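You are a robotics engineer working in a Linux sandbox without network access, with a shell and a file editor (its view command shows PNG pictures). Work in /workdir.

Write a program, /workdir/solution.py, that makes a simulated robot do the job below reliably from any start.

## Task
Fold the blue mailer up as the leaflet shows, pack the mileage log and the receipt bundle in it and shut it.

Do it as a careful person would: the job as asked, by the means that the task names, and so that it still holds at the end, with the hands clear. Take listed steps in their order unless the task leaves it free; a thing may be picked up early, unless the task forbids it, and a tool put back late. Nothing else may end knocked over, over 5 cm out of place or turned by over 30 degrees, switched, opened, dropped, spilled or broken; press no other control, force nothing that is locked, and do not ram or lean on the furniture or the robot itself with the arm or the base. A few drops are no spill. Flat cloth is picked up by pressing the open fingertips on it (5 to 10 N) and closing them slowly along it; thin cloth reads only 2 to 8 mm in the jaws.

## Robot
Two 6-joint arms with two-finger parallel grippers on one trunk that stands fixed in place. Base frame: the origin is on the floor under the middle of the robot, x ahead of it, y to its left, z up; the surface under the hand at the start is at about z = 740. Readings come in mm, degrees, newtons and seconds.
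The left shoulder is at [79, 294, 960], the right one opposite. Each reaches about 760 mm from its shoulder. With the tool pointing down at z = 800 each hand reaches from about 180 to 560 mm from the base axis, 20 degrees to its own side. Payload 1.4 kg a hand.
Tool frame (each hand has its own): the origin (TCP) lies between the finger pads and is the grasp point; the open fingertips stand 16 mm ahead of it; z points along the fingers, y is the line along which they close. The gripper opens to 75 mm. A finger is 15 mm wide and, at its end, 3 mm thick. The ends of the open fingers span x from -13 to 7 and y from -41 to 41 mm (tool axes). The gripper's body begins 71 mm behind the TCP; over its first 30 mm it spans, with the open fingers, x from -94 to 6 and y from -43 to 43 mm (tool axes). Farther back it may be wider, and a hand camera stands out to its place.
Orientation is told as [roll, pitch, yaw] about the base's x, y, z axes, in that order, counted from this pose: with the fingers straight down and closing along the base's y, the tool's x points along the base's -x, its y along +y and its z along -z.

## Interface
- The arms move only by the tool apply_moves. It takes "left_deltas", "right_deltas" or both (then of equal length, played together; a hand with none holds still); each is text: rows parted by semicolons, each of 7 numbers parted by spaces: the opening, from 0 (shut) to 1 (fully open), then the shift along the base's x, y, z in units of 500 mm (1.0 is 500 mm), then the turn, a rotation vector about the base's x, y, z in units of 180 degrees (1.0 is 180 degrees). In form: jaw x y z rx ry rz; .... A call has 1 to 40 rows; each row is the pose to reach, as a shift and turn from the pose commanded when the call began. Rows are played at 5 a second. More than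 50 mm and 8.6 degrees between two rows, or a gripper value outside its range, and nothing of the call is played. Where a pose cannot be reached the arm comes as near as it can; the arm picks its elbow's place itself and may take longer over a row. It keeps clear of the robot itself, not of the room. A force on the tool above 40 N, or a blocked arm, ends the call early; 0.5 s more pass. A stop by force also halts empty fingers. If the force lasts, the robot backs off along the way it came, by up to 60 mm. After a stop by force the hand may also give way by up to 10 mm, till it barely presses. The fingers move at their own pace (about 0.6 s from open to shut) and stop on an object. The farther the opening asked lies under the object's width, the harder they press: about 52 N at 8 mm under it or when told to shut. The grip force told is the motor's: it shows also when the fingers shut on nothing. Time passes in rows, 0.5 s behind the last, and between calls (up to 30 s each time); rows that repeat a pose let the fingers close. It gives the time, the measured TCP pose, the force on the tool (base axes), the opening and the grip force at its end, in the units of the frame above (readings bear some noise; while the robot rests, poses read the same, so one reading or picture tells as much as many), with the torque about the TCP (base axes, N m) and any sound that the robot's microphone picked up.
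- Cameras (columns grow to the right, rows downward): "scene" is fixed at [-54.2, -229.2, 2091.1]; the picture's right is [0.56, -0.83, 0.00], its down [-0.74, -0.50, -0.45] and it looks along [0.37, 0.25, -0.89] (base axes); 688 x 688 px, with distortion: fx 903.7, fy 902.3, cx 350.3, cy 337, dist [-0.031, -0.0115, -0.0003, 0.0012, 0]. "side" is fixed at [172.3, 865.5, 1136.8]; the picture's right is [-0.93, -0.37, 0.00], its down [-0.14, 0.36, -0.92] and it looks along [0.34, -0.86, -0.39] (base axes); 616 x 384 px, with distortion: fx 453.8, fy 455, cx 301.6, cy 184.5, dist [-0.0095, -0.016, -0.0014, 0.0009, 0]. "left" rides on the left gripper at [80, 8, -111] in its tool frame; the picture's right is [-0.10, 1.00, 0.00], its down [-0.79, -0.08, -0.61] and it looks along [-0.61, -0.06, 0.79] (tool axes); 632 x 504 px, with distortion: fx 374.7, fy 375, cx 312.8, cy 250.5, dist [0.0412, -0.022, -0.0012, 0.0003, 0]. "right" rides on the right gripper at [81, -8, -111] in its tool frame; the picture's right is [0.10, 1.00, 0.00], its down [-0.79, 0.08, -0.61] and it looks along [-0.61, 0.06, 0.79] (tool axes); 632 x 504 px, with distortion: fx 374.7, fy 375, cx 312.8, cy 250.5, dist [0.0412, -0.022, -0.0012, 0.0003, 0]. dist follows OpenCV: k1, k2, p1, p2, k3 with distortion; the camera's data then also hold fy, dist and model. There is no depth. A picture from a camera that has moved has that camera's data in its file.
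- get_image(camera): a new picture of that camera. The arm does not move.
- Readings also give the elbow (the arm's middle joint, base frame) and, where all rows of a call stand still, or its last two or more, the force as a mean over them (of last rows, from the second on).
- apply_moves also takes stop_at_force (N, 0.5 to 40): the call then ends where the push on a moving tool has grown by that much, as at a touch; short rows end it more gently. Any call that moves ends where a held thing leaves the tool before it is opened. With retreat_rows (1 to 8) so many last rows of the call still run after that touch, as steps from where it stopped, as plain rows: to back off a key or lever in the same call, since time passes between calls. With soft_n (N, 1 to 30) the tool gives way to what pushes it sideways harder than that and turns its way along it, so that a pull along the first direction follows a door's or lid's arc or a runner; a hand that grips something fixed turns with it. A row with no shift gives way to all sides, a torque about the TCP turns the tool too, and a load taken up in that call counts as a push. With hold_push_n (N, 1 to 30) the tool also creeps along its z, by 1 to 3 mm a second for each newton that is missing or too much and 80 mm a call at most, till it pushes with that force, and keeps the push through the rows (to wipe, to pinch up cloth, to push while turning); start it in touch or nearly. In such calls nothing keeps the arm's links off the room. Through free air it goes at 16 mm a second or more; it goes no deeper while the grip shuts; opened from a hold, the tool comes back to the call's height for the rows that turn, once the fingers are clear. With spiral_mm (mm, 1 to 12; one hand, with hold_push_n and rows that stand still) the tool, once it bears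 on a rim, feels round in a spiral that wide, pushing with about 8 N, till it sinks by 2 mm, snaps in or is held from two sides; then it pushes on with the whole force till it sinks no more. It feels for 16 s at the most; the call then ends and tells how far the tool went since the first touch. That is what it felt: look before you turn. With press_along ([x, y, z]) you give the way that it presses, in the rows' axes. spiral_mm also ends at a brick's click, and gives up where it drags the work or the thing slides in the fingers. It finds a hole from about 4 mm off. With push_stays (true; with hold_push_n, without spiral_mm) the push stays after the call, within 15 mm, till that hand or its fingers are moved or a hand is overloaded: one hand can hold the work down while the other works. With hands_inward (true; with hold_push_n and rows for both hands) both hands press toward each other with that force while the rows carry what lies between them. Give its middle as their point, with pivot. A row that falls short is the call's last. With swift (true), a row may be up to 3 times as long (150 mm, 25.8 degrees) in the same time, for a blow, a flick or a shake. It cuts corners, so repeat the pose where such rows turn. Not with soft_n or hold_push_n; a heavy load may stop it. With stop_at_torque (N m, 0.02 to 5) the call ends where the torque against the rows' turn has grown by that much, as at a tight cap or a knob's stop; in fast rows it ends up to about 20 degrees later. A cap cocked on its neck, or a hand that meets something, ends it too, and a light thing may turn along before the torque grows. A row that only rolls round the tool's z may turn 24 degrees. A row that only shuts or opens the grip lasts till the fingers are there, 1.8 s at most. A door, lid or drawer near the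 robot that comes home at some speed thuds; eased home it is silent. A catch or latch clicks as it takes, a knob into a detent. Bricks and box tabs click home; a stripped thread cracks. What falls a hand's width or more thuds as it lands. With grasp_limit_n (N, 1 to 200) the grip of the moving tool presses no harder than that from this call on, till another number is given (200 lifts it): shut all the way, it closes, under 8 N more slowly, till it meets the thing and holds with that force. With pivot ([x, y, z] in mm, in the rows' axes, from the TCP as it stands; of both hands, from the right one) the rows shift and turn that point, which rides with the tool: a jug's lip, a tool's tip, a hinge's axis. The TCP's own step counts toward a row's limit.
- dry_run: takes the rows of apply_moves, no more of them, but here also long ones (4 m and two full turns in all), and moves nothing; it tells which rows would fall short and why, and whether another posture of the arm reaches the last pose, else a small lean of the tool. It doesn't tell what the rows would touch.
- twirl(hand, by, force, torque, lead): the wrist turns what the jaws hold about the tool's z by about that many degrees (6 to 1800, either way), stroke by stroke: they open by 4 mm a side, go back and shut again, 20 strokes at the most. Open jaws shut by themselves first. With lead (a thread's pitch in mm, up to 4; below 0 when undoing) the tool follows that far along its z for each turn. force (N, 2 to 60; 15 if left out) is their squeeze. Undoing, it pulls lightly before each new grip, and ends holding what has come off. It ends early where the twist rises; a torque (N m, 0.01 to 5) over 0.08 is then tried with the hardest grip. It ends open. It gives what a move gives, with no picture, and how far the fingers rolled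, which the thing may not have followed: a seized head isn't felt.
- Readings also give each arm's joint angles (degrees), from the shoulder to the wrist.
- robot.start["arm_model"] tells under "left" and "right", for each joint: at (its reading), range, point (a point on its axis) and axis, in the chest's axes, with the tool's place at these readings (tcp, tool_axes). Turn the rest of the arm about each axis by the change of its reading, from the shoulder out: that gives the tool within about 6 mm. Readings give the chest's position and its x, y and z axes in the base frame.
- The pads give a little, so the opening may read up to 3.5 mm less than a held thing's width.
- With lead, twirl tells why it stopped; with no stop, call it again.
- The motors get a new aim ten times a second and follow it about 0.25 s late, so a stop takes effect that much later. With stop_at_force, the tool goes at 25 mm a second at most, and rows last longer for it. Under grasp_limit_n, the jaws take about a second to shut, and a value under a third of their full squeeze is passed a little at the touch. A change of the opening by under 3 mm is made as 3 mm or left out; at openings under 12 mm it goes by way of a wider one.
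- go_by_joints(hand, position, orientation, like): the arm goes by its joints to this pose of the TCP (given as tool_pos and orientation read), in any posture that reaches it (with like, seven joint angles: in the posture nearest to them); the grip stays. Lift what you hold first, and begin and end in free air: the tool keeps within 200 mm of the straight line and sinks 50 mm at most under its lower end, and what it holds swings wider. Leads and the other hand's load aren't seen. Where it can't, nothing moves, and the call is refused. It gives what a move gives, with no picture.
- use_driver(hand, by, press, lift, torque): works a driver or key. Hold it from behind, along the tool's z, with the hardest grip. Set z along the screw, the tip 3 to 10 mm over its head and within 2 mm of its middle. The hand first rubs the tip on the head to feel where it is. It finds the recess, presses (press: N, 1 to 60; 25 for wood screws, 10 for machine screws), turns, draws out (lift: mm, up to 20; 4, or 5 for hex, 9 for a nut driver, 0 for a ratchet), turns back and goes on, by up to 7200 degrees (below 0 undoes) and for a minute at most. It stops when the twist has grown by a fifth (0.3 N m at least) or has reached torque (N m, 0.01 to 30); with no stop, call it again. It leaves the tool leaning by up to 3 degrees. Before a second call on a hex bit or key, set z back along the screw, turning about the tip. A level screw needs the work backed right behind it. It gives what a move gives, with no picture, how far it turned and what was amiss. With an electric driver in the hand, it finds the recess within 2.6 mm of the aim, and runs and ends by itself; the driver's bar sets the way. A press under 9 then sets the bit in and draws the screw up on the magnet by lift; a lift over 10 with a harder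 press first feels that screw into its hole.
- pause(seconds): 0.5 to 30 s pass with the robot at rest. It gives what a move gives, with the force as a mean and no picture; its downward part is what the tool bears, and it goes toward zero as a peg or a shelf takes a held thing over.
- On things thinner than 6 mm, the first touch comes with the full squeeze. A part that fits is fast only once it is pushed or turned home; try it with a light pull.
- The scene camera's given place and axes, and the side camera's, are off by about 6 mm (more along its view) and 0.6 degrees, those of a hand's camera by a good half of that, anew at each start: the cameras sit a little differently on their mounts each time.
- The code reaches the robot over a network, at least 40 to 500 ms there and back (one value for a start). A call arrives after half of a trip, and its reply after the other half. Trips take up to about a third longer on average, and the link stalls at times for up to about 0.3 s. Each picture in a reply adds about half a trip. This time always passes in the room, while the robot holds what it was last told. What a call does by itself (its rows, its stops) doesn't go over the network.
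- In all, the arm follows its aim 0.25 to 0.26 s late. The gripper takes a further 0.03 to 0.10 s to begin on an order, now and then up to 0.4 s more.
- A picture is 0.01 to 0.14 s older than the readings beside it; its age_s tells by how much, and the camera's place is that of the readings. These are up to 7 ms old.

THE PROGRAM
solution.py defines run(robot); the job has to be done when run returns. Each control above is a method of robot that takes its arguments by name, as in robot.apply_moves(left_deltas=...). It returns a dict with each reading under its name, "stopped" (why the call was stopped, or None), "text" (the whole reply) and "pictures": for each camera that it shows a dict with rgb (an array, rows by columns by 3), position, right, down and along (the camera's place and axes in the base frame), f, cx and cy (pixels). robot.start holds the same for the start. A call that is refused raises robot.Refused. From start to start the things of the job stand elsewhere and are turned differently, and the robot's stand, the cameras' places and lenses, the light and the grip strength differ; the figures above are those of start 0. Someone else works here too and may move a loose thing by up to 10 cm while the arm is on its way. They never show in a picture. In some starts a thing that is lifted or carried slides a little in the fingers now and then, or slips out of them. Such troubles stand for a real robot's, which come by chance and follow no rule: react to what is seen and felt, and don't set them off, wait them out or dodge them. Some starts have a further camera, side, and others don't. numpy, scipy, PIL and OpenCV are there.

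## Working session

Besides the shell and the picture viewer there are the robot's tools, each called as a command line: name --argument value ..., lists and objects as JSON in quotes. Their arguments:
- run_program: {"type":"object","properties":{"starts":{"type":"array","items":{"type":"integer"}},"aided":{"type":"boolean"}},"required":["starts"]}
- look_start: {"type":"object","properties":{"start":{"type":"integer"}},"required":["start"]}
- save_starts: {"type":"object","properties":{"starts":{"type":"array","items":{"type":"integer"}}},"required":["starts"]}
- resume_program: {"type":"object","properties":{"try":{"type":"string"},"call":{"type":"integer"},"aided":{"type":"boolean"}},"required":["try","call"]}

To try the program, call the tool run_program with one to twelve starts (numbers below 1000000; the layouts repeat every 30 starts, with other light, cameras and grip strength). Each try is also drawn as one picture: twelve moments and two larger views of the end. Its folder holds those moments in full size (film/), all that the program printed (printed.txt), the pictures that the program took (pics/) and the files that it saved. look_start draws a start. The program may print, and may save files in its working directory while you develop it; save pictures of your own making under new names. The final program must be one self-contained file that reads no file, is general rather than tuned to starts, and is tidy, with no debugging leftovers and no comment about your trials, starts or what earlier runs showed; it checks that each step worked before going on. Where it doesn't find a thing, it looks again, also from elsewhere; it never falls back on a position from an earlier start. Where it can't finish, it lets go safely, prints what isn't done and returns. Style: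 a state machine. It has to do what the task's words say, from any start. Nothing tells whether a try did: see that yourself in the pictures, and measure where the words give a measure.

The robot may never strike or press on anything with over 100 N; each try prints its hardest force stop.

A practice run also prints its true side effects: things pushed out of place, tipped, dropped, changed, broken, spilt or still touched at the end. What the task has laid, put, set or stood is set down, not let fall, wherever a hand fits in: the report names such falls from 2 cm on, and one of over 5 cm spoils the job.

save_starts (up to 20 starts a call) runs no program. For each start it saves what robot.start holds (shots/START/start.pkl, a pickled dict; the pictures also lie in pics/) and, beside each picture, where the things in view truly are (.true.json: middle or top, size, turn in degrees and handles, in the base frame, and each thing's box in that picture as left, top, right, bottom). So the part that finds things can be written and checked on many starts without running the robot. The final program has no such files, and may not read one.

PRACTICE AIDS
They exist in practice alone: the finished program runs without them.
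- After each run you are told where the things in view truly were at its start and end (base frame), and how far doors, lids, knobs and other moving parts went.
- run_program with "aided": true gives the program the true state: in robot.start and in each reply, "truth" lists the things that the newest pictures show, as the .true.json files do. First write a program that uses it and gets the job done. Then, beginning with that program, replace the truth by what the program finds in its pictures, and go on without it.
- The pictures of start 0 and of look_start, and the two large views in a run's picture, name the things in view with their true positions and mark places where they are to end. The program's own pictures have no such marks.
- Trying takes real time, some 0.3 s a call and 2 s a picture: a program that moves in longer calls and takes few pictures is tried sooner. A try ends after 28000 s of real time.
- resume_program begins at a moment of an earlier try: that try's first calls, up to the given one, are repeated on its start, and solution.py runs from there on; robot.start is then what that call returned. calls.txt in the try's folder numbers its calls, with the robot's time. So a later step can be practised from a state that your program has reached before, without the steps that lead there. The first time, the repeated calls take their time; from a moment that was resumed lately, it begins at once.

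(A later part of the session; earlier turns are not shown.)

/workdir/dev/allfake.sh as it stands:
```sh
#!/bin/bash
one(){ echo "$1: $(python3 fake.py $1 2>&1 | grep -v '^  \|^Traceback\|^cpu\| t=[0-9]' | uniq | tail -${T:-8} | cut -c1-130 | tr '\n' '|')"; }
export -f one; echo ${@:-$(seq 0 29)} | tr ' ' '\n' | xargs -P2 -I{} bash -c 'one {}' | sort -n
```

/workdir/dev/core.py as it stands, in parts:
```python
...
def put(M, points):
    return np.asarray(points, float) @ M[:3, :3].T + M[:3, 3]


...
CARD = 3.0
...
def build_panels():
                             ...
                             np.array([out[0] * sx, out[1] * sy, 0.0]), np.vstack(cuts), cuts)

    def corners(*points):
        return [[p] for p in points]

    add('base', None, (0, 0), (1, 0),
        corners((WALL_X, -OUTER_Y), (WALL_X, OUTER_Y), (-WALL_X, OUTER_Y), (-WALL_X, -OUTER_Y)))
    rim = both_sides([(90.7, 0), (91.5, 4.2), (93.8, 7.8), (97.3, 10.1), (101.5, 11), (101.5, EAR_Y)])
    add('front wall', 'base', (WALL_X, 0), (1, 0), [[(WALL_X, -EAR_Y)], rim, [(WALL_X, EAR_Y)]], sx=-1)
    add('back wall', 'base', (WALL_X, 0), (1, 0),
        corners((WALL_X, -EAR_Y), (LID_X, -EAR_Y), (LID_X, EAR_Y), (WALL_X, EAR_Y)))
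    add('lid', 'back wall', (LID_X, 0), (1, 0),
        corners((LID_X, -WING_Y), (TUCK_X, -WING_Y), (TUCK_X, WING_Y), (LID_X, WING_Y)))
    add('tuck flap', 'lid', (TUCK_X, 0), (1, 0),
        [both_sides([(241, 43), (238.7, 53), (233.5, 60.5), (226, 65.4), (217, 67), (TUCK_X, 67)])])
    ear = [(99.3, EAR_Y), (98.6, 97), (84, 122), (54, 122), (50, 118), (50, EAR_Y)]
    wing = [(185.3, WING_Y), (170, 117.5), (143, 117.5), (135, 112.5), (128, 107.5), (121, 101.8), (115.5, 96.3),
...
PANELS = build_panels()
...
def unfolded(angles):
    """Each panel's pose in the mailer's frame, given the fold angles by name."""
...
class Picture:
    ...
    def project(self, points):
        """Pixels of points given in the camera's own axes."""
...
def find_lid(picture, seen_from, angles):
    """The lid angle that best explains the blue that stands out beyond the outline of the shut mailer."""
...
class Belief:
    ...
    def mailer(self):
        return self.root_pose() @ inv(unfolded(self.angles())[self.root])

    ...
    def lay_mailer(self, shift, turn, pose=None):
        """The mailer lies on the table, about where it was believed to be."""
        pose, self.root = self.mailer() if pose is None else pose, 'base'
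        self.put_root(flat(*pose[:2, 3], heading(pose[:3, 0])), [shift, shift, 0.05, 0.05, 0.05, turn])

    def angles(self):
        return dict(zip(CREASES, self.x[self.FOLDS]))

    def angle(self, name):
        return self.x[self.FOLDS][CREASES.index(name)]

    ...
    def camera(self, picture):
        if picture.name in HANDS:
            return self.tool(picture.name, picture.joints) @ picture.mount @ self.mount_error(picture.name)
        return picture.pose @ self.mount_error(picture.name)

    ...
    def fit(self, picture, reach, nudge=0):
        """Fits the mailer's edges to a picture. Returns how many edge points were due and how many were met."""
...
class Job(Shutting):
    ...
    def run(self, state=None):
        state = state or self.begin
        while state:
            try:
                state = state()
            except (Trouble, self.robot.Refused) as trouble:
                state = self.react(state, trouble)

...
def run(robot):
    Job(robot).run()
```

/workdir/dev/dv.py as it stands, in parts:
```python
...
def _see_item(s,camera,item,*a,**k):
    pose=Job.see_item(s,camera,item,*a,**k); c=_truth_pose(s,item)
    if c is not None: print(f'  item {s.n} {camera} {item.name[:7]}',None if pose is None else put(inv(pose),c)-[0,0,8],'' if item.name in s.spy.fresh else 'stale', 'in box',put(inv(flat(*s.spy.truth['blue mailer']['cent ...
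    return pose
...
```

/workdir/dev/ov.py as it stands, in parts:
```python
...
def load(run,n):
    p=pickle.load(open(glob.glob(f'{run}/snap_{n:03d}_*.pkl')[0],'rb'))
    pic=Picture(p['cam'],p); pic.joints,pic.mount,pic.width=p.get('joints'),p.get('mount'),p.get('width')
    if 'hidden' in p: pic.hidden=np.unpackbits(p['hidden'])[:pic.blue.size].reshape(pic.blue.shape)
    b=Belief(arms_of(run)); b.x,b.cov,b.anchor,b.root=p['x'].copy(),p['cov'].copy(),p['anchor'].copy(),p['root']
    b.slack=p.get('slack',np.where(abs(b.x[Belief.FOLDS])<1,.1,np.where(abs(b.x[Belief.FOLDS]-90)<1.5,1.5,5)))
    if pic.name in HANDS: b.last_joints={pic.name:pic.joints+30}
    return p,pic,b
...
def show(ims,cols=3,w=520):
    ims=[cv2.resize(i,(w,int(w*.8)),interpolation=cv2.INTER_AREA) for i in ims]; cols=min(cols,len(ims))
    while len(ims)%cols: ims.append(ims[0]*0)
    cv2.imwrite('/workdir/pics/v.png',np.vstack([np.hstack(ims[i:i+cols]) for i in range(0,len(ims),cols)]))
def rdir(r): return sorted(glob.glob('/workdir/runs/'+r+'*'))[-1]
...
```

```bash
cd /workdir/dev; cat lid1.py; python3 fake.py 3 | tail -3; grep -h -A12 '^\[lwing\]' ../runs/094_start8/log.txt | cut -c1-200 | tail -5; grep -n "TROUBLE\|^\[shut\|Trouble" ../runs/094_start8/log.txt | tail -8 | cut -c1-200
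```

```text
from ov import *
import re
for run in sorted(glob.glob('/workdir/runs/*_start*')):
    if os.path.basename(run)[:3] not in sys.argv[1:]: continue
    o=os.path.basename(run)+': '
    for f in sorted(glob.glob(run+'/snap_*_right.pkl')):
        n=int(f.split('_')[-2]); p=pickle.load(open(f,'rb'))
        if n<70 or not p.get('own') or 'lid' not in p['fresh']: continue
        p,pic,b=load(run,n)
        if b.angle('left lid wing')<70: continue
        b.fit(pic,25); t=p['truth']['lid']['now']
        o+=f"{n}:{t:.0f}>{find_lid(pic,inv(b.camera(pic))@b.mailer(),{**b.angles(),'tuck flap':80})} "
    print(o)
shut t=760 gap 555
The mailer is folded, packed and shut.
cpu 5.5
CP trouble353 call 353 t 805.3
Trouble in trying to shut the lid: the check fails
CP pre_shut_355 call 355 t 808.7
[shut] t=858 box [379, 135, 741] 9 tilt 0 fw=89 bw=90 l=80 tf=97 llw=93 low=90 lwt=91 rlw=90 row=90 rwt=94
The mailer is folded, packed and shut.
93:[TROUBLE] t=805 box [378, 136, 741] 9 tilt 0 fw=89 bw=90 l=79 tf=98 llw=93 low=90 lwt=91 rlw=90 row=90 rwt=94
95:Trouble in trying to shut the lid: the check fails
97:[shut] t=858 box [379, 135, 741] 9 tilt 0 fw=89 bw=90 l=80 tf=97 llw=93 low=90 lwt=91 rlw=90 row=90 rwt=94
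```

```bash
cd /workdir/dev; sed -n 80,98p ../runs/094_start8/log.txt | cut -c1-220; cat > lid2.py <<'E'
from ov import *
ims=[]
for a in sys.argv[1:]:
    if ':' in a: r,a=a.split(':'); run=rdir(r)
    p,pic,b=load(run,int(a)); b.lay_mailer(4,2); b.fit(pic,25); S=inv(b.camera(pic))@b.mailer()
    im=np.ascontiguousarray((255*(pic.rgb[...,::-1]/255.)**.7).astype(np.uint8))
    for lid,c in((90,(0,255,255)),):
      for name,pose in unfolded({**b.angles(),'lid':lid}).items():
        if name in('lid','right outer wall','right wall top','front wall'): cv2.polylines(im,[pic.project(put(S@pose,np.insert(PANELS[name].outline,2,CARD/2,1))).round().astype(np.int32)],True,c,1)
    im=np.ascontiguousarray(im[::-1,::-1]); cv2.putText(im,f"{run[-11:]} {a} true {p['truth']['lid']['now']:.0f} found {find_lid(pic,S,b.angles())} bel {b.angle('lid'):.0f}",(4,18),0,.55,(0,255,255),1); ims.append(im)
show(ims,3,500)
E
ls ../runs/094_start8/snap_08* ../runs/094_start8/snap_09* | xargs -n1 basename | tr '\n' ' '; for s in 5 6 11 14 16 17; do ls ../runs/104_start$s/snap_*right.pkl | tail -1; done
```

```text
  look 67 scene 126/167 at [335.9 128.9 741.5] -4 tilt 0 fw=90 bw=88 tf=56 lfe=90 lbe=90 low=89 lwt=90 liw=87 rfe=90 rbe=90 rlw=91 row=91 rwt=93 riw=87 | TRUE box [329, 129, 741] -4 tilt 0 fw=90 bw=90 tf=56 lfe=89 lbe=89
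  look 68 scene 119/144 at [335.4 129.1 741.5] -4 tilt 0 fw=91 bw=87 tf=54 lfe=90 lbe=90 low=88 lwt=90 liw=87 rfe=90 rbe=90 rlw=91 row=92 rwt=93 riw=87 | TRUE box [329, 129, 741] -4 tilt 0 fw=90 bw=90 tf=56 lfe=89 lwt=91
  look 69 right 75/80 at [336.1 130.7 741.5] -4 tilt 0 fw=90 bw=89 tf=57 lfe=90 lbe=90 low=90 lwt=89 liw=87 rfe=90 rbe=90 rlw=88 row=88 rwt=93 riw=87 | TRUE box [329, 129, 741] -4 tilt 0 fw=90 bw=90 tf=56 lfe=89 lwt=91 r
  grip pinch_front right w=2.0 F=59.3
CP pre_lwing call 291 t 681.5
  look 70 left 56/58 at [336.6 129.5 741. ] -4 tilt 0 fw=90 bw=89 tf=56 lfe=90 lbe=90 low=89 lwt=89 liw=87 rfe=90 rbe=90 rlw=88 row=88 rwt=93 riw=87 | TRUE box [326, 129, 741] -5 tilt 0 fw=90 bw=90 lfe=89 lwt=91 liw=88 r
  look 71 left 86/91 at [336.1 130.3 740.9] -4 tilt 0 fw=90 bw=90 tf=56 lfe=90 lbe=90 llw=90 low=89 lwt=89 liw=87 rfe=90 rbe=90 rlw=88 row=88 rwt=93 riw=87 | TRUE box [326, 129, 741] -5 tilt 0 fw=90 bw=90 lbe=89 llw=93 l
[lwing] t=710 box [326, 129, 741] -5 tilt 0 fw=90 bw=90 lbe=89 llw=93 low=90 lwt=91 rfe=89 rbe=89 rlw=90 row=90 rwt=94 riw=85
  look 73 scene 118/151 at [393.1 134.3 741.5] 11 tilt 0 fw=90 bw=90 tf=57 lfe=90 lbe=90 llw=90 low=89 lwt=89 liw=87 rfe=90 rbe=90 rlw=87 row=88 rwt=93 riw=87 | TRUE box [382, 131, 741] 8 tilt 0 fw=90 bw=90 tf=56 lfe=89 
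CP pre_shut call 318 t 731.9
  look 74 right 57/77 at [388.  142.1 741.5] 7 tilt 0 fw=90 bw=91 tf=57 lfe=90 lbe=90 llw=89 low=90 lwt=89 liw=87 rfe=90 rbe=90 rlw=87 row=88 rwt=93 riw=87 | TRUE box [382, 131, 741] 8 tilt 0 fw=90 bw=90 tf=56 llw=93 lwt
  look 75 left 75/82 at [393.6 134.6 741.5] 9 tilt 0 fw=91 bw=90 tf=56 lfe=90 lbe=90 llw=91 low=90 lwt=89 liw=87 rfe=90 rbe=90 rlw=87 row=88 rwt=93 riw=87 | TRUE box [382, 131, 741] 8 tilt 0 bw=90 tf=56 lbe=89 llw=93 lwt
!! shut work work>work call 349 snap 86
[TROUBLE] t=805 box [378, 136, 741] 9 tilt 0 fw=89 bw=90 l=79 tf=98 llw=93 low=90 lwt=91 rlw=90 row=90 rwt=94
CP trouble353 call 353 t 805.3
Trouble in trying to shut the lid: the check fails
CP pre_shut_355 call 355 t 808.7
[shut] t=858 box [379, 135, 741] 9 tilt 0 fw=89 bw=90 l=80 tf=97 llw=93 low=90 lwt=91 rlw=90 row=90 rwt=94
The mailer is folded, packed and shut.
snap_080_right.pkl snap_081_right.pkl snap_082_right.pkl snap_083_right.pkl snap_084_right.pkl snap_085_right.pkl snap_086_scene.pkl snap_087_left.pkl snap_088_right.pkl snap_089_side.pkl snap_090_right.pkl snap_091_right.pkl snap_092_scene.pkl ../runs/104_start5/snap_094_right.pkl
../runs/104_start6/snap_096_right.pkl
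../runs/104_start11/snap_091_right.pkl
../runs/104_start14/snap_095_right.pkl
../runs/104_start16/snap_086_right.pkl
../runs/104_start17/snap_086_right.pkl
```

```bash
cd /workdir/dev; python3 lid2.py 094_start8:85 91 104_start5:94 104_start6:96 104_start14:95 104_start17:86
```

```text
(no output)
```

View /workdir/pics/v.png

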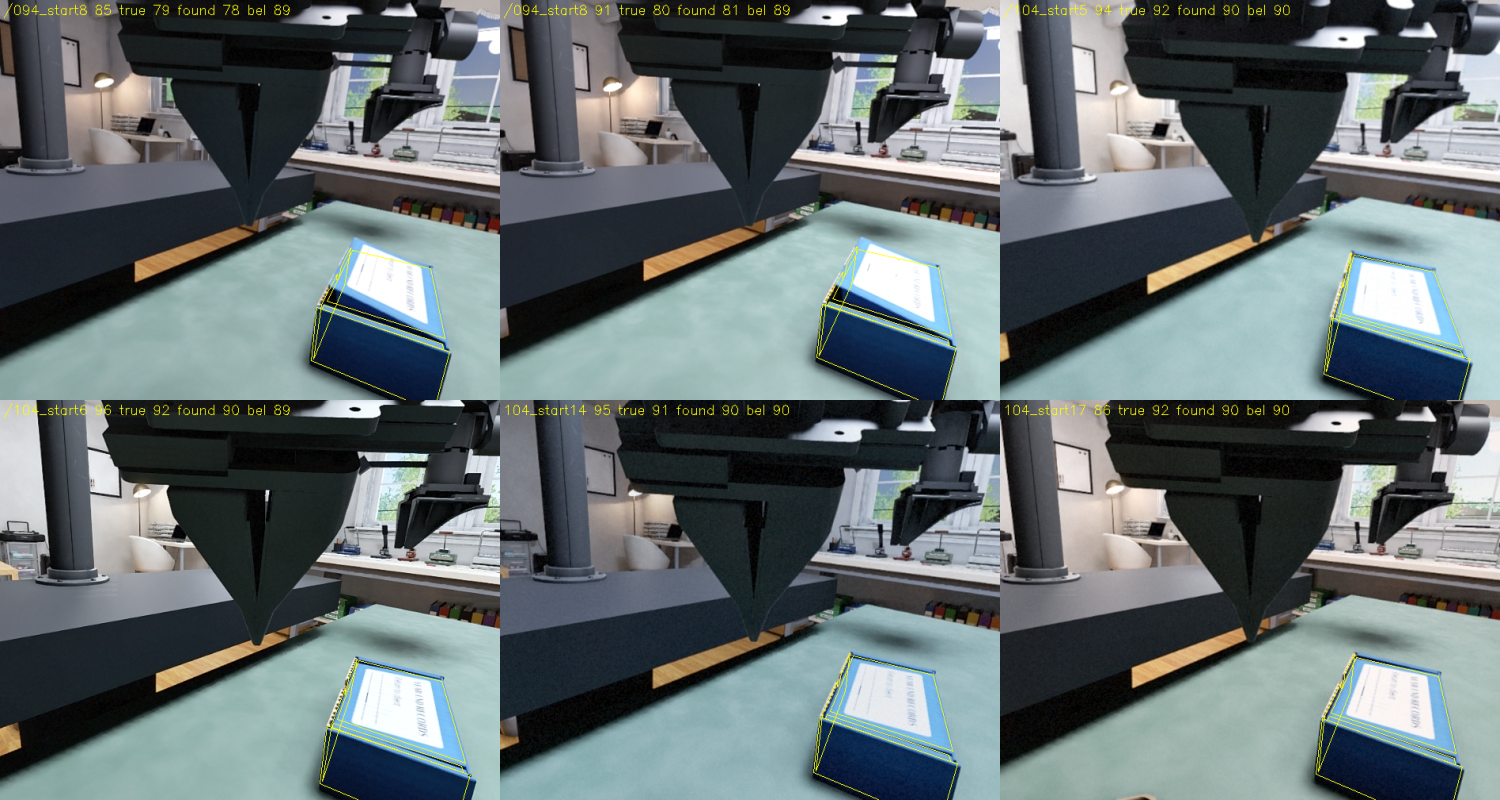

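```bash
cd /workdir/dev; python3 - <<'E'
s=open('dv.py').read()
s=s.replace("None if pose is None else put(inv(pose),c)-[0,0,8]","None if pose is None else put(inv(pose),c)-[0,0,8]")
open('dv.py','w').write(s)
E
cat exp.py; ./allfake.sh 9 15 18 19 24 26 28 29 2>&1 | grep -v LEAFLET | tail -20
```

```text
from dv import *
def run(robot):
    Dev(robot).run()
```

run_program --starts '[9,15,18,19,24,26,28,29]' --aided true

```text
start 9: the program ran to its end; ended at 801 s after 348 calls; force stops 0; side effects: none; picture: runs/111_start9/film.png
truly, at the start (base frame, mm): blue mailer middle [334.0, 235.0, 741.0], turned -114.0 degrees; mileage log middle [305.0, -260.0, 752.0], turned -172.0 degrees; blue mailer inside top [337.0, 234.0, 743.0], turned -114.0 degrees; receipt bundle middle [298.0, -160.0, 752.0], turned 179.0 degrees; blue mailer front wall middle [266.0, 265.0, 741.0], turned to 0.0 degrees (shut 90.0, open 0.0); blue mailer back wall middle [402.0, 205.0, 741.0], turned to -0.0 degrees (shut 90.0, open 0.0); blue mailer left outer wall middle [378.0, 337.0, 741.0], turned to -0.0 degrees (shut 90.0, open 0.0); blue mailer right outer wall middle [289.0, 134.0, 741.0], turned to -0.0 degrees (shut 90.0, open 0.0); blue mailer left front ear middle [308.0, 356.0, 741.0], turned to -0.0 degrees (shut 90.0, open 0.0); blue mailer right front ear middle [227.0, 173.0, 741.0], turned to -0.0 degrees (shut 90.0, open 0.0); blue mailer left back ear middle [440.0, 298.0, 741.0], turned to 0.0 degrees (shut 90.0, open 0.0); blue mailer right back ear middle [360.0, 115.0, 741.0], turned to 0.0 degrees (shut 90.0, open 0.0); blue mailer left wall top middle [391.0, 365.0, 741.0], turned to -0.0 degrees (shut 90.0, open 0.0); blue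 mailer right wall top middle [277.0, 105.0, 741.0], turned to -0.0 degrees (shut 90.0, open 0.0); blue mailer lid middle [468.0, 176.0, 741.0], turned to -0.0 degrees (shut 90.0, open 0.0); blue mailer left inner wall middle [403.0, 393.0, 741.0], turned to -0.0 degrees (shut 90.0, open 0.0)
truly, at the end (base frame, mm): blue mailer middle [436.0, 138.0, 741.0], turned -84.0 degrees; mileage log middle [445.0, 135.0, 751.0], turned -85.0 degrees; blue mailer inside top [440.0, 138.0, 743.0], turned -84.0 degrees; receipt bundle middle [439.0, 138.0, 767.0], turned -86.0 degrees; blue mailer left wall top middle [428.0, 218.0, 796.0], turned to 91.9 degrees (shut 90.0, open 0.0); blue mailer left front ear middle [401.0, 215.0, 768.0], turned to 89.4 degrees (shut 90.0, open 0.0); records tray middle [302.0, -210.0, 745.0], turned -176.0 degrees; blue mailer left outer wall middle [427.0, 221.0, 769.0], turned to 89.5 degrees (shut 90.0, open 0.0); blue mailer left inner wall middle [428.0, 214.0, 770.0], turned to 87.3 degrees (shut 90.0, open 0.0); blue mailer left lid wing middle [430.0, 208.0, 775.0], turned to 95.8 degrees (shut 90.0, open 0.0); blue mailer left back ear middle [454.0, 220.0, 767.0], turned to 89.4 degrees (shut 90.0, open 0.0); blue mailer lid middle [437.0, 138.0, 794.0], turned to 91.5 degrees (shut 90.0, open 0.0); blue mailer front wall middle [390.0, 133.0, 769.0], turned to 89.1 degrees (shut 90.0, open 0.0); blue mailer tuck flap middle [393.0, 133.0, 768.0], turned to 88.0 degrees (shut 90.0, open 0.0); blue mailer back wall middle [482.0, 143.0, 769.0], turned to 91.4 degrees (shut 90.0, open 0.0); blue mailer right wall top middle [445.0, 58.0, 796.0], turned to 94.2 degrees (shut 90.0, open 0.0)
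truly, parts that move: blue mailer front wall turns from 90 (shut) to 0 (open) degrees: 0 at the start, 0 to 104.8 on the way, 89.1 at the end; blue mailer back wall turns from 90 (shut) to 0 (open) degrees: -0 at the start, -0.5 to 154.5 on the way, 91.4 at the end; blue mailer left outer wall turns from 90 (shut) to 0 (open) degrees: -0 at the start, -3.4 to 90.5 on the way, 89.5 at the end; blue mailer right outer wall turns from 90 (shut) to 0 (open) degrees: -0 at the start, -1.3 to 90.4 on the way, 89.5 at the end; blue mailer left front ear turns from 90 (shut) to 0 (open) degrees: -0 at the start, -0 to 158.3 on the way, 89.4 at the end; blue mailer right front ear turns from 90 (shut) to 0 (open) degrees: -0 at the start, -0 to 155.3 on the way, 89.4 at the end; blue mailer left back ear turns from 90 (shut) to 0 (open) degrees: 0 at the start, -57.3 to 154.4 on the way, 89.4 at the end; blue mailer right back ear turns from 90 (shut) to 0 (open) degrees: 0 at the start, -57.3 to 156.1 on the way, 89.4 at the end

start 15: the program ran to its end; ended at 787 s after 345 calls; force stops 0; side effects: none; picture: runs/111_start15/film.png
truly, at the start (base frame, mm): blue mailer middle [291.0, 132.0, 741.0], turned -111.0 degrees; mileage log middle [395.0, -170.0, 752.0], turned -111.0 degrees; blue mailer inside top [295.0, 131.0, 743.0], turned -111.0 degrees; receipt bundle middle [305.0, -128.0, 752.0], turned -120.0 degrees; blue mailer left back ear middle [395.0, 200.0, 741.0], turned to 0.0 degrees (shut 90.0, open 0.0); blue mailer left outer wall middle [331.0, 236.0, 741.0], turned to -0.0 degrees (shut 90.0, open 0.0); blue mailer left wall top middle [342.0, 265.0, 741.0], turned to -0.0 degrees (shut 90.0, open 0.0); blue mailer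 left inner wall middle [352.0, 293.0, 741.0], turned to -0.0 degrees (shut 90.0, open 0.0); blue mailer left lid wing middle [461.0, 166.0, 741.0], turned to 0.0 degrees (shut 90.0, open 0.0); blue mailer left front ear middle [259.0, 251.0, 741.0], turned to -0.0 degrees (shut 90.0, open 0.0); records tray middle [350.0, -149.0, 745.0], turned -115.0 degrees; blue mailer back wall middle [361.0, 106.0, 741.0], turned to -0.0 degrees (shut 90.0, open 0.0); blue mailer lid middle [428.0, 80.0, 741.0], turned to -0.0 degrees (shut 90.0, open 0.0); blue mailer front wall middle [222.0, 158.0, 741.0], turned to 0.0 degrees (shut 90.0, open 0.0); blue mailer right inner wall middle [231.0, -29.0, 741.0], turned to -0.0 degrees (shut 90.0, open 0.0); blue mailer right back ear middle [324.0, 13.0, 741.0], turned to 0.0 degrees (shut 90.0, open 0.0)
truly, at the end (base frame, mm): blue mailer middle [394.0, 136.0, 741.0], turned -80.0 degrees; mileage log middle [404.0, 135.0, 751.0], turned -80.0 degrees; blue mailer inside top [398.0, 136.0, 743.0], turned -80.0 degrees; receipt bundle middle [400.0, 137.0, 767.0], turned -81.0 degrees; blue mailer left wall top middle [381.0, 215.0, 796.0], turned to 91.8 degrees (shut 90.0, open 0.0); blue mailer left front ear middle [354.0, 210.0, 768.0], turned to 89.4 degrees (shut 90.0, open 0.0); blue mailer left outer wall middle [380.0, 218.0, 769.0], turned to 89.5 degrees (shut 90.0, open 0.0); blue mailer left inner wall middle [382.0, 211.0, 770.0], turned to 87.4 degrees (shut 90.0, open 0.0); blue mailer left lid wing middle [384.0, 205.0, 775.0], turned to 94.3 degrees (shut 90.0, open 0.0); blue mailer left back ear middle [406.0, 219.0, 767.0], turned to 89.4 degrees (shut 90.0, open 0.0); blue mailer lid middle [395.0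, 136.0, 794.0], turned to 91.5 degrees (shut 90.0, open 0.0); records tray middle [350.0, -149.0, 745.0], turned -115.0 degrees; blue mailer front wall middle [348.0, 128.0, 769.0], turned to 89.1 degrees (shut 90.0, open 0.0); blue mailer tuck flap middle [351.0, 128.0, 768.0], turned to 88.0 degrees (shut 90.0, open 0.0); blue mailer back wall middle [440.0, 143.0, 769.0], turned to 91.4 degrees (shut 90.0, open 0.0); blue mailer right wall top middle [408.0, 57.0, 796.0], turned to 94.8 degrees (shut 90.0, open 0.0)
truly, parts that move: blue mailer left back ear turns from 90 (shut) to 0 (open) degrees: 0 at the start, -52.7 to 151.8 on the way, 89.4 at the end; blue mailer left outer wall turns from 90 (shut) to 0 (open) degrees: -0 at the start, -2.5 to 90.5 on the way, 89.5 at the end; blue mailer left wall top turns from 90 (shut) to 0 (open) degrees: -0 at the start, -3.2 to 99.2 on the way, 91.8 at the end; blue mailer left inner wall turns from 90 (shut) to 0 (open) degrees: -0 at the start, -0 to 110 on the way, 87.4 at the end; blue mailer left lid wing turns from 90 (shut) to 0 (open) degrees: 0 at the start, 0 to 159.8 on the way, 94.3 at the end; blue mailer left front ear turns from 90 (shut) to 0 (open) degrees: -0 at the start, -0 to 157.1 on the way, 89.4 at the end; blue mailer back wall turns from 90 (shut) to 0 (open) degrees: -0 at the start, -0.3 to 153.2 on the way, 91.4 at the end; blue mailer lid turns from 90 (shut) to 0 (open) degrees: -0 at the start, -3.1 to 91.5 on the way, 91.5 at the end

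start 18: the program ran to its end; ended at 826 s after 351 calls; force stops 0; side effects: none; picture: runs/111_start18/film.png
truly, at the start (base frame, mm): blue mailer middle [243.0, 121.0, 741.0], turned -85.0 degrees; mileage log middle [384.0, -210.0, 752.0], turned 105.0 degrees; blue mailer inside top [247.0, 121.0, 743.0], turned -85.0 degrees; receipt bundle middle [483.0, -191.0, 752.0], turned 96.0 degrees; blue mailer back wall middle [317.0, 128.0, 741.0], turned to -0.0 degrees (shut 90.0, open 0.0); blue mailer lid middle [389.0, 134.0, 741.0], turned to -0.0 degrees (shut 90.0, open 0.0); blue mailer left back ear middle [306.0, 227.0, 741.0], turned to 0.0 degrees (shut 90.0, open 0.0); blue mailer right back ear middle [324.0, 28.0, 741.0], turned to 0.0 degrees (shut 90.0, open 0.0); blue mailer left lid wing middle [380.0, 226.0, 741.0], turned to 0.0 degrees (shut 90.0, open 0.0); blue mailer left outer wall middle [233.0, 231.0, 741.0], turned to -0.0 degrees (shut 90.0, open 0.0); blue mailer right lid wing middle [397.0, 43.0, 741.0], turned to 0.0 degrees (shut 90.0, open 0.0); blue mailer right outer wall middle [253.0, 10.0, 741.0], turned to -0.0 degrees (shut 90.0, open 0.0); blue mailer front wall middle [170.0, 114.0, 741.0], turned to 0.0 degrees (shut 90.0, open 0.0); blue mailer left wall top middle [230.0, 262.0, 741.0], turned to -0.0 degrees (shut 90.0, open 0.0); blue mailer tuck flap middle [457.0, 141.0, 741.0], turned to -0.0 degrees (shut 90.0, open 0.0); blue mailer left front ear middle [162.0, 213.0, 741.0], turned to -0.0 degrees (shut 90.0, open 0.0)
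truly, at the end (base frame, mm): blue mailer middle [392.0, 133.0, 741.0], turned -81.0 degrees; mileage log middle [401.0, 133.0, 751.0], turned 99.0 degrees; blue mailer inside top [396.0, 133.0, 743.0], turned -81.0 degrees; receipt bundle middle [401.0, 129.0, 767.0], turned 98.0 degrees; blue mailer left wall top middle [380.0, 212.0, 797.0], turned to 89.3 degrees (shut 90.0, open 0.0); blue mailer left front ear middle [353.0, 208.0, 768.0], turned to 89.4 degrees (shut 90.0, open 0.0); blue mailer left outer wall middle [379.0, 215.0, 769.0], turned to 89.5 degrees (shut 90.0, open 0.0); blue mailer left inner wall middle [380.0, 208.0, 770.0], turned to 89.9 degrees (shut 90.0, open 0.0); blue mailer left lid wing middle [382.0, 205.0, 775.0], turned to 89.2 degrees (shut 90.0, open 0.0); blue mailer left back ear middle [405.0, 216.0, 767.0], turned to 89.4 degrees (shut 90.0, open 0.0); records tray middle [433.0, -201.0, 745.0], turned 101.0 degrees; blue mailer lid middle [392.0, 133.0, 794.0], turned to 91.5 degrees (shut 90.0, open 0.0); blue mailer front wall middle [345.0, 126.0, 769.0], turned to 89.1 degrees (shut 90.0, open 0.0); blue mailer tuck flap middle [348.0, 126.0, 768.0], turned to 88.0 degrees (shut 90.0, open 0.0); blue mailer back wall middle [437.0, 140.0, 769.0], turned to 91.4 degrees (shut 90.0, open 0.0); blue mailer right lid wing middle [404.0, 64.0, 775.0], turned to 95.2 degrees (shut 90.0, open 0.0)
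truly, parts that move: blue mailer back wall turns from 90 (shut) to 0 (open) degrees: -0 at the start, -0.4 to 156.9 on the way, 91.4 at the end; blue mailer lid turns from 90 (shut) to 0 (open) degrees: -0 at the start, -6.5 to 91.5 on the way, 91.5 at the end; blue mailer left back ear turns from 90 (shut) to 0 (open) degrees: 0 at the start, -66.5 to 151.6 on the way, 89.4 at the end; blue mailer right back ear turns from 90 (shut) to 0 (open) degrees: 0 at the start, -66.5 to 154.2 on the way, 89.4 at the end; blue mailer left lid wing turns from 90 (shut) to 0 (open) degrees: 0 at the start, 0 to 156.8 on the way, 89.2 at the end; blue mailer left outer wall turns from 90 (shut) to 0 (open) degrees: -0 at the start, -2.9 to 90.4 on the way, 89.5 at the end; blue mailer right lid wing turns from 90 (shut) to 0 (open) degrees: 0 at the start, 0 to 160.9 on the way, 95.2 at the end; blue mailer right outer wall turns from 90 (shut) to 0 (open) degrees: -0 at the start, -0.9 to 90.4 on the way, 89.5 at the end

start 19: the program ran to its end; ended at 972 s after 388 calls; force stops 0; side effects: none; picture: runs/111_start19/film.png
truly, at the start (base frame, mm): blue mailer middle [253.0, 153.0, 741.0], turned -91.0 degrees; mileage log middle [266.0, -293.0, 752.0], turned 123.0 degrees; blue mailer inside top [257.0, 153.0, 743.0], turned -91.0 degrees; receipt bundle middle [353.0, -244.0, 752.0], turned 114.0 degrees; blue mailer right outer wall middle [251.0, 42.0, 741.0], turned to -0.0 degrees (shut 90.0, open 0.0); blue mailer right back ear middle [324.0, 52.0, 741.0], turned to 0.0 degrees (shut 90.0, open 0.0); blue mailer right wall top middle [251.0, 12.0, 741.0], turned to -0.0 degrees (shut 90.0, open 0.0); blue mailer back wall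 middle [328.0, 152.0, 741.0], turned to -0.0 degrees (shut 90.0, open 0.0); blue mailer right front ear middle [179.0, 55.0, 741.0], turned to -0.0 degrees (shut 90.0, open 0.0); blue mailer right inner wall middle [250.0, -18.0, 741.0], turned to -0.0 degrees (shut 90.0, open 0.0); blue mailer front wall middle [180.0, 155.0, 741.0], turned to 0.0 degrees (shut 90.0, open 0.0); blue mailer right lid wing middle [398.0, 59.0, 741.0], turned to 0.0 degrees (shut 90.0, open 0.0); blue mailer lid middle [400.0, 151.0, 741.0], turned to -0.0 degrees (shut 90.0, open 0.0); blue mailer left back ear middle [328.0, 252.0, 741.0], turned to 0.0 degrees (shut 90.0, open 0.0); blue mailer left outer wall middle [255.0, 264.0, 741.0], turned to -0.0 degrees (shut 90.0, open 0.0); blue mailer left front ear middle [183.0, 255.0, 741.0], turned to -0.0 degrees (shut 90.0, open 0.0)
truly, at the end (base frame, mm): blue mailer middle [400.0, 136.0, 741.0], turned -81.0 degrees; mileage log middle [412.0, 131.0, 751.0], turned -81.0 degrees; receipt bundle middle [404.0, 135.0, 767.0], turned -80.0 degrees; records tray middle [310.0, -269.0, 745.0], turned 119.0 degrees; blue mailer left wall top middle [387.0, 215.0, 796.0], turned to 92.2 degrees (shut 90.0, open 0.0); blue mailer left outer wall middle [387.0, 218.0, 769.0], turned to 89.5 degrees (shut 90.0, open 0.0); blue mailer left inner wall middle [388.0, 211.0, 770.0], turned to 87.1 degrees (shut 90.0, open 0.0); blue mailer left lid wing middle [390.0, 206.0, 775.0], turned to 94.1 degrees (shut 90.0, open 0.0); blue mailer lid middle [401.0, 136.0, 794.0], turned to 91.5 degrees (shut 90.0, open 0.0); blue mailer front wall middle [354.0, 128.0, 769.0], turned to 89.1 degrees (shut 90.0, open 0.0); blue mailer tuck flap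 middle [357.0, 129.0, 768.0], turned to 88.0 degrees (shut 90.0, open 0.0); blue mailer back wall middle [445.0, 143.0, 769.0], turned to 91.4 degrees (shut 90.0, open 0.0); blue mailer right wall top middle [413.0, 57.0, 796.0], turned to 94.6 degrees (shut 90.0, open 0.0); blue mailer right lid wing middle [413.0, 66.0, 775.0], turned to 93.4 degrees (shut 90.0, open 0.0); blue mailer right inner wall middle [413.0, 61.0, 769.0], turned to 84.6 degrees (shut 90.0, open 0.0); blue mailer right front ear middle [387.0, 52.0, 768.0], turned to 89.4 degrees (shut 90.0, open 0.0)
truly, parts that move: blue mailer right outer wall turns from 90 (shut) to 0 (open) degrees: -0 at the start, -0.9 to 90.3 on the way, 89.5 at the end; blue mailer right back ear turns from 90 (shut) to 0 (open) degrees: 0 at the start, -52.2 to 153.5 on the way, 89.4 at the end; blue mailer right wall top turns from 90 (shut) to 0 (open) degrees: -0 at the start, -0 to 99 on the way, 94.6 at the end; blue mailer back wall turns from 90 (shut) to 0 (open) degrees: -0 at the start, -0.3 to 153 on the way, 91.4 at the end; blue mailer right front ear turns from 90 (shut) to 0 (open) degrees: -0 at the start, -0 to 158.8 on the way, 89.4 at the end; blue mailer right inner wall turns from 90 (shut) to 0 (open) degrees: -0 at the start, -0 to 109.5 on the way, 84.6 at the end; blue mailer front wall turns from 90 (shut) to 0 (open) degrees: 0 at the start, 0 to 105.2 on the way, 89.1 at the end; blue mailer right lid wing turns from 90 (shut) to 0 (open) degrees: 0 at the start, 0 to 157.3 on the way, 93.4 at the end

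start 24: the program ran to its end; ended at 854 s after 355 calls; force stops 0; side effects: none; picture: runs/111_start24/film.png
truly, at the start (base frame, mm): blue mailer middle [250.0, 293.0, 741.0], turned -90.0 degrees; mileage log middle [322.0, -94.0, 752.0], turned 3.0 degrees; blue mailer inside top [254.0, 293.0, 743.0], turned -90.0 degrees; receipt bundle middle [320.0, -194.0, 752.0], turned -6.0 degrees; blue mailer right inner wall middle [250.0, 121.0, 741.0], turned to -0.0 degrees (shut 90.0, open 0.0); blue mailer right wall top middle [250.0, 151.0, 741.0], turned to -0.0 degrees (shut 90.0, open 0.0); records tray middle [321.0, -144.0, 745.0], turned -1.0 degrees; blue mailer back wall middle [324.0, 293.0, 741.0], turned to -0.0 degrees (shut 90.0, open 0.0); blue mailer right back ear middle [322.0, 193.0, 741.0], turned to 0.0 degrees (shut 90.0, open 0.0); blue mailer right outer wall middle [250.0, 182.0, 741.0], turned to -0.0 degrees (shut 90.0, open 0.0); blue mailer lid middle [396.0, 293.0, 741.0], turned to -0.0 degrees (shut 90.0, open 0.0); blue mailer front wall middle [176.0, 293.0, 741.0], turned to 0.0 degrees (shut 90.0, open 0.0); blue mailer left back ear middle [322.0, 393.0, 741.0], turned to 0.0 degrees (shut 90.0, open 0.0); blue mailer right lid wing middle [396.0, 201.0, 741.0], turned to 0.0 degrees (shut 90.0, open 0.0); blue mailer right front ear middle [177.0, 193.0, 741.0], turned to -0.0 degrees (shut 90.0, open 0.0); blue mailer left outer wall middle [250.0, 404.0, 741.0], turned to -0.0 degrees (shut 90.0, open 0.0)
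truly, at the end (base frame, mm): blue mailer middle [369.0, 151.0, 741.0], turned -79.0 degrees; mileage log middle [372.0, 148.0, 751.0], turned 104.0 degrees; blue mailer inside top [373.0, 151.0, 743.0], turned -79.0 degrees; receipt bundle middle [378.0, 149.0, 767.0], turned 100.0 degrees; blue mailer left wall top middle [354.0, 230.0, 796.0], turned to 93.4 degrees (shut 90.0, open 0.0); blue mailer left front ear middle [327.0, 224.0, 768.0], turned to 89.4 degrees (shut 90.0, open 0.0); blue mailer left outer wall middle [353.0, 233.0, 769.0], turned to 89.5 degrees (shut 90.0, open 0.0); blue mailer left inner wall middle [354.0, 226.0, 769.0], turned to 85.8 degrees (shut 90.0, open 0.0); blue mailer left lid wing middle [357.0, 220.0, 775.0], turned to 94.1 degrees (shut 90.0, open 0.0); blue mailer left back ear middle [379.0, 234.0, 767.0], turned to 89.4 degrees (shut 90.0, open 0.0); blue mailer lid middle [369.0, 151.0, 794.0], turned to 91.5 degrees (shut 90.0, open 0.0); blue mailer front wall middle [323.0, 142.0, 769.0], turned to 89.1 degrees (shut 90.0, open 0.0); blue mailer tuck flap middle [326.0, 142.0, 768.0], turned to 88.0 degrees (shut 90.0, open 0.0); records tray middle [321.0, -144.0, 745.0], turned -1.0 degrees; blue mailer back wall middle [414.0, 159.0, 769.0], turned to 91.4 degrees (shut 90.0, open 0.0); blue mailer right wall top middle [384.0, 72.0, 796.0], turned to 94.5 degrees (shut 90.0, open 0.0)
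truly, parts that move: blue mailer right inner wall turns from 90 (shut) to 0 (open) degrees: -0 at the start, -0.1 to 110.3 on the way, 84.7 at the end; blue mailer right wall top turns from 90 (shut) to 0 (open) degrees: -0 at the start, -0 to 99.2 on the way, 94.5 at the end; blue mailer back wall turns from 90 (shut) to 0 (open) degrees: -0 at the start, -0.4 to 155.5 on the way, 91.4 at the end; blue mailer right back ear turns from 90 (shut) to 0 (open) degrees: 0 at the start, -60.3 to 155.4 on the way, 89.4 at the end; blue mailer right outer wall turns from 90 (shut) to 0 (open) degrees: -0 at the start, -0.7 to 90.4 on the way, 89.5 at the end; blue mailer lid turns from 90 (shut) to 0 (open) degrees: -0 at the start, -2.7 to 91.5 on the way, 91.5 at the end; blue mailer front wall turns from 90 (shut) to 0 (open) degrees: 0 at the start, -0.4 to 104.2 on the way, 89.1 at the end; blue mailer left back ear turns from 90 (shut) to 0 (open) degrees: 0 at the start, -60.3 to 151.8 on the way, 89.4 at the end

start 26: the program ran to its end; ended at 765 s after 374 calls; force stops 0; side effects: none; picture: runs/111_start26/film.png
truly, at the start (base frame, mm): blue mailer middle [305.0, 40.0, 741.0], turned -84.0 degrees; mileage log middle [389.0, -369.0, 752.0], turned -180.0 degrees; blue mailer inside top [309.0, 41.0, 743.0], turned -84.0 degrees; receipt bundle middle [396.0, -269.0, 752.0], turned 171.0 degrees; blue mailer front wall middle [232.0, 32.0, 741.0], turned to 0.0 degrees (shut 90.0, open 0.0); records tray middle [392.0, -319.0, 745.0], turned 176.0 degrees; blue mailer right front ear middle [244.0, -67.0, 741.0], turned to -0.0 degrees (shut 90.0, open 0.0); blue mailer back wall middle [379.0, 48.0, 741.0], turned to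 -0.0 degrees (shut 90.0, open 0.0); blue mailer left front ear middle [222.0, 132.0, 741.0], turned to -0.0 degrees (shut 90.0, open 0.0); blue mailer right outer wall middle [317.0, -70.0, 741.0], turned to -0.0 degrees (shut 90.0, open 0.0); blue mailer left outer wall middle [293.0, 150.0, 741.0], turned to -0.0 degrees (shut 90.0, open 0.0); blue mailer right back ear middle [388.0, -51.0, 741.0], turned to 0.0 degrees (shut 90.0, open 0.0); blue mailer right wall top middle [320.0, -101.0, 741.0], turned to -0.0 degrees (shut 90.0, open 0.0); blue mailer left back ear middle [366.0, 147.0, 741.0], turned to 0.0 degrees (shut 90.0, open 0.0); blue mailer left wall top middle [290.0, 181.0, 741.0], turned to -0.0 degrees (shut 90.0, open 0.0); blue mailer right inner wall middle [323.0, -131.0, 741.0], turned to -0.0 degrees (shut 90.0, open 0.0)
truly, at the end (base frame, mm): blue mailer middle [397.0, 138.0, 741.0], turned -79.0 degrees; mileage log middle [409.0, 136.0, 751.0], turned -80.0 degrees; blue mailer inside top [401.0, 138.0, 743.0], turned -79.0 degrees; receipt bundle middle [403.0, 138.0, 767.0], turned -81.0 degrees; records tray middle [392.0, -319.0, 745.0], turned 176.0 degrees; blue mailer left wall top middle [382.0, 216.0, 797.0], turned to 88.6 degrees (shut 90.0, open 0.0); blue mailer left outer wall middle [381.0, 220.0, 769.0], turned to 89.5 degrees (shut 90.0, open 0.0); blue mailer left inner wall middle [383.0, 213.0, 770.0], turned to 90.6 degrees (shut 90.0, open 0.0); blue mailer left lid wing middle [385.0, 207.0, 775.0], turned to 94.8 degrees (shut 90.0, open 0.0); blue mailer lid middle [397.0, 138.0, 794.0], turned to 91.5 degrees (shut 90.0, open 0.0); blue mailer front wall middle [351.0, 129.0, 769.0], turned to 89.1 degrees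 (shut 90.0, open 0.0); blue mailer tuck flap middle [354.0, 130.0, 768.0], turned to 88.0 degrees (shut 90.0, open 0.0); blue mailer back wall middle [442.0, 146.0, 769.0], turned to 91.4 degrees (shut 90.0, open 0.0); blue mailer right wall top middle [411.0, 59.0, 796.0], turned to 94.3 degrees (shut 90.0, open 0.0); blue mailer right lid wing middle [411.0, 68.0, 775.0], turned to 92.2 degrees (shut 90.0, open 0.0); blue mailer right inner wall middle [411.0, 62.0, 769.0], turned to 84.9 degrees (shut 90.0, open 0.0)
truly, parts that move: blue mailer front wall turns from 90 (shut) to 0 (open) degrees: 0 at the start, -1.1 to 105.8 on the way, 89.1 at the end; blue mailer right front ear turns from 90 (shut) to 0 (open) degrees: -0 at the start, -0 to 157.5 on the way, 89.4 at the end; blue mailer back wall turns from 90 (shut) to 0 (open) degrees: -0 at the start, -0.8 to 151.5 on the way, 91.4 at the end; blue mailer left front ear turns from 90 (shut) to 0 (open) degrees: -0 at the start, -1.5 to 161.2 on the way, 89.4 at the end; blue mailer right outer wall turns from 90 (shut) to 0 (open) degrees: -0 at the start, -1.3 to 90.4 on the way, 89.5 at the end; blue mailer left outer wall turns from 90 (shut) to 0 (open) degrees: -0 at the start, -2.5 to 90.5 on the way, 89.5 at the end; blue mailer right back ear turns from 90 (shut) to 0 (open) degrees: 0 at the start, -47.9 to 151.6 on the way, 89.4 at the end; blue mailer right wall top turns from 90 (shut) to 0 (open) degrees: -0 at the start, -0 to 99.2 on the way, 94.3 at the end

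start 28: the program ran to its end; ended at 715 s after 338 calls; force stops 0; side effects: none; picture: runs/111_start28/film.png
truly, at the start (base frame, mm): blue mailer middle [359.0, 185.0, 741.0], turned -76.0 degrees; mileage log middle [508.0, -163.0, 752.0], turned 8.0 degrees; blue mailer inside top [363.0, 186.0, 743.0], turned -76.0 degrees; receipt bundle middle [514.0, -262.0, 752.0], turned -1.0 degrees; blue mailer front wall middle [288.0, 167.0, 741.0], turned to 0.0 degrees (shut 90.0, open 0.0); blue mailer back wall middle [431.0, 203.0, 741.0], turned to -0.0 degrees (shut 90.0, open 0.0); blue mailer right outer wall middle [387.0, 77.0, 741.0], turned to -0.0 degrees (shut 90.0, open 0.0); blue mailer right front ear middle [314.0, 70.0, 741.0], turned to -0.0 degrees (shut 90.0, open 0.0); blue mailer right back ear middle [454.0, 105.0, 741.0], turned to 0.0 degrees (shut 90.0, open 0.0); blue mailer right wall top middle [394.0, 47.0, 741.0], turned to -0.0 degrees (shut 90.0, open 0.0); blue mailer left outer wall middle [332.0, 292.0, 741.0], turned to -0.0 degrees (shut 90.0, open 0.0); blue mailer left front ear middle [265.0, 264.0, 741.0], turned to -0.0 degrees (shut 90.0, open 0.0); blue mailer left back ear middle [405.0, 299.0, 741.0], turned to 0.0 degrees (shut 90.0, open 0.0); blue mailer right inner wall middle [401.0, 18.0, 741.0], turned to -0.0 degrees (shut 90.0, open 0.0); blue mailer lid middle [502.0, 220.0, 741.0], turned to -0.0 degrees (shut 90.0, open 0.0); blue mailer left wall top middle [325.0, 322.0, 741.0], turned to -0.0 degrees (shut 90.0, open 0.0)
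truly, at the end (base frame, mm): blue mailer middle [389.0, 132.0, 741.0], turned -80.0 degrees; mileage log middle [401.0, 131.0, 751.0], turned 100.0 degrees; blue mailer inside top [393.0, 133.0, 743.0], turned -80.0 degrees; receipt bundle middle [393.0, 134.0, 767.0], turned 100.0 degrees; blue mailer left wall top middle [375.0, 211.0, 796.0], turned to 92.0 degrees (shut 90.0, open 0.0); blue mailer left front ear middle [349.0, 207.0, 768.0], turned to 89.4 degrees (shut 90.0, open 0.0); blue mailer left outer wall middle [375.0, 215.0, 769.0], turned to 89.5 degrees (shut 90.0, open 0.0); blue mailer left inner wall middle [376.0, 208.0, 770.0], turned to 87.3 degrees (shut 90.0, open 0.0); blue mailer left lid wing middle [378.0, 202.0, 775.0], turned to 93.9 degrees (shut 90.0, open 0.0); blue mailer left back ear middle [401.0, 216.0, 767.0], turned to 89.4 degrees (shut 90.0, open 0.0); blue mailer lid middle [389.0, 132.0, 794.0], turned to 91.5 degrees (shut 90.0, open 0.0); blue mailer front wall middle [343.0, 124.0, 769.0], turned to 89.1 degrees (shut 90.0, open 0.0); blue mailer tuck flap middle [346.0, 125.0, 768.0], turned to 88.0 degrees (shut 90.0, open 0.0); blue mailer back wall middle [434.0, 140.0, 769.0], turned to 91.4 degrees (shut 90.0, open 0.0); records tray middle [511.0, -213.0, 745.0], turned 4.0 degrees; blue mailer right wall top middle [403.0, 53.0, 796.0], turned to 94.6 degrees (shut 90.0, open 0.0)
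truly, parts that move: blue mailer front wall turns from 90 (shut) to 0 (open) degrees: 0 at the start, 0 to 106.4 on the way, 89.1 at the end; blue mailer back wall turns from 90 (shut) to 0 (open) degrees: -0 at the start, -0.2 to 157.7 on the way, 91.4 at the end; blue mailer right outer wall turns from 90 (shut) to 0 (open) degrees: -0 at the start, -1.2 to 90.4 on the way, 89.5 at the end; blue mailer right front ear turns from 90 (shut) to 0 (open) degrees: -0 at the start, -0 to 160.8 on the way, 89.4 at the end; blue mailer right back ear turns from 90 (shut) to 0 (open) degrees: 0 at the start, -68.1 to 152.7 on the way, 89.4 at the end; blue mailer right wall top turns from 90 (shut) to 0 (open) degrees: -0 at the start, -0 to 99 on the way, 94.6 at the end; blue mailer left outer wall turns from 90 (shut) to 0 (open) degrees: -0 at the start, -2.7 to 90.3 on the way, 89.5 at the end; blue mailer left front ear turns from 90 (shut) to 0 (open) degrees: -0 at the start, -0.3 to 160 on the way, 89.4 at the end

start 29: the program ran to its end; ended at 808 s after 343 calls; force stops 0; side effects: none; picture: runs/111_start29/film.png
truly, at the start (base frame, mm): blue mailer middle [325.0, 24.0, 741.0], turned -96.0 degrees; mileage log middle [409.0, -327.0, 752.0], turned -48.0 degrees; blue mailer inside top [329.0, 23.0, 743.0], turned -96.0 degrees; receipt bundle middle [331.0, -390.0, 752.0], turned -57.0 degrees; blue mailer front wall middle [251.0, 32.0, 741.0], turned to 0.0 degrees (shut 90.0, open 0.0); blue mailer right front ear middle [242.0, -68.0, 741.0], turned to -0.0 degrees (shut 90.0, open 0.0); blue mailer right outer wall middle [312.0, -87.0, 741.0], turned to -0.0 degrees (shut 90.0, open 0.0); blue mailer left front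 ear middle [264.0, 131.0, 741.0], turned to -0.0 degrees (shut 90.0, open 0.0); blue mailer right wall top middle [309.0, -117.0, 741.0], turned to -0.0 degrees (shut 90.0, open 0.0); blue mailer back wall middle [398.0, 16.0, 741.0], turned to -0.0 degrees (shut 90.0, open 0.0); blue mailer left outer wall middle [337.0, 134.0, 741.0], turned to -0.0 degrees (shut 90.0, open 0.0); blue mailer right back ear middle [386.0, -84.0, 741.0], turned to 0.0 degrees (shut 90.0, open 0.0); blue mailer right inner wall middle [306.0, -147.0, 741.0], turned to -0.0 degrees (shut 90.0, open 0.0); blue mailer left wall top middle [340.0, 165.0, 741.0], turned to -0.0 degrees (shut 90.0, open 0.0); blue mailer left back ear middle [408.0, 115.0, 741.0], turned to 0.0 degrees (shut 90.0, open 0.0); records tray middle [370.0, -359.0, 745.0], turned -52.0 degrees
truly, at the end (base frame, mm): blue mailer middle [378.0, 141.0, 741.0], turned -78.0 degrees; mileage log middle [388.0, 146.0, 751.0], turned 101.0 degrees; blue mailer inside top [382.0, 142.0, 743.0], turned -78.0 degrees; receipt bundle middle [386.0, 142.0, 767.0], turned 100.0 degrees; records tray middle [370.0, -359.0, 745.0], turned -52.0 degrees; blue mailer left wall top middle [361.0, 220.0, 796.0], turned to 92.5 degrees (shut 90.0, open 0.0); blue mailer left front ear middle [335.0, 214.0, 768.0], turned to 89.4 degrees (shut 90.0, open 0.0); blue mailer left outer wall middle [361.0, 223.0, 769.0], turned to 89.5 degrees (shut 90.0, open 0.0); blue mailer left inner wall middle [362.0, 216.0, 770.0], turned to 86.8 degrees (shut 90.0, open 0.0); blue mailer left lid wing middle [365.0, 210.0, 775.0], turned to 94.4 degrees (shut 90.0, open 0.0); blue mailer left back ear middle [387.0, 225.0, 767.0], turned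 to 89.4 degrees (shut 90.0, open 0.0); blue mailer lid middle [379.0, 141.0, 794.0], turned to 91.5 degrees (shut 90.0, open 0.0); blue mailer front wall middle [333.0, 131.0, 769.0], turned to 89.1 degrees (shut 90.0, open 0.0); blue mailer tuck flap middle [335.0, 132.0, 768.0], turned to 88.0 degrees (shut 90.0, open 0.0); blue mailer back wall middle [423.0, 151.0, 769.0], turned to 91.4 degrees (shut 90.0, open 0.0); blue mailer right wall top middle [395.0, 63.0, 796.0], turned to 94.7 degrees (shut 90.0, open 0.0)
truly, parts that move: blue mailer front wall turns from 90 (shut) to 0 (open) degrees: 0 at the start, 0 to 105.3 on the way, 89.1 at the end; blue mailer right front ear turns from 90 (shut) to 0 (open) degrees: -0 at the start, -0 to 159.1 on the way, 89.4 at the end; blue mailer right outer wall turns from 90 (shut) to 0 (open) degrees: -0 at the start, -0.9 to 90.5 on the way, 89.5 at the end; blue mailer left front ear turns from 90 (shut) to 0 (open) degrees: -0 at the start, -0.3 to 157.2 on the way, 89.4 at the end; blue mailer right wall top turns from 90 (shut) to 0 (open) degrees: -0 at the start, -0 to 99.1 on the way, 94.7 at the end; blue mailer back wall turns from 90 (shut) to 0 (open) degrees: -0 at the start, -0.3 to 154.5 on the way, 91.4 at the end; blue mailer left outer wall turns from 90 (shut) to 0 (open) degrees: -0 at the start, -2.9 to 90.5 on the way, 89.5 at the end; blue mailer right back ear turns from 90 (shut) to 0 (open) degrees: 0 at the start, -61 to 156 on the way, 89.4 at the end
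```

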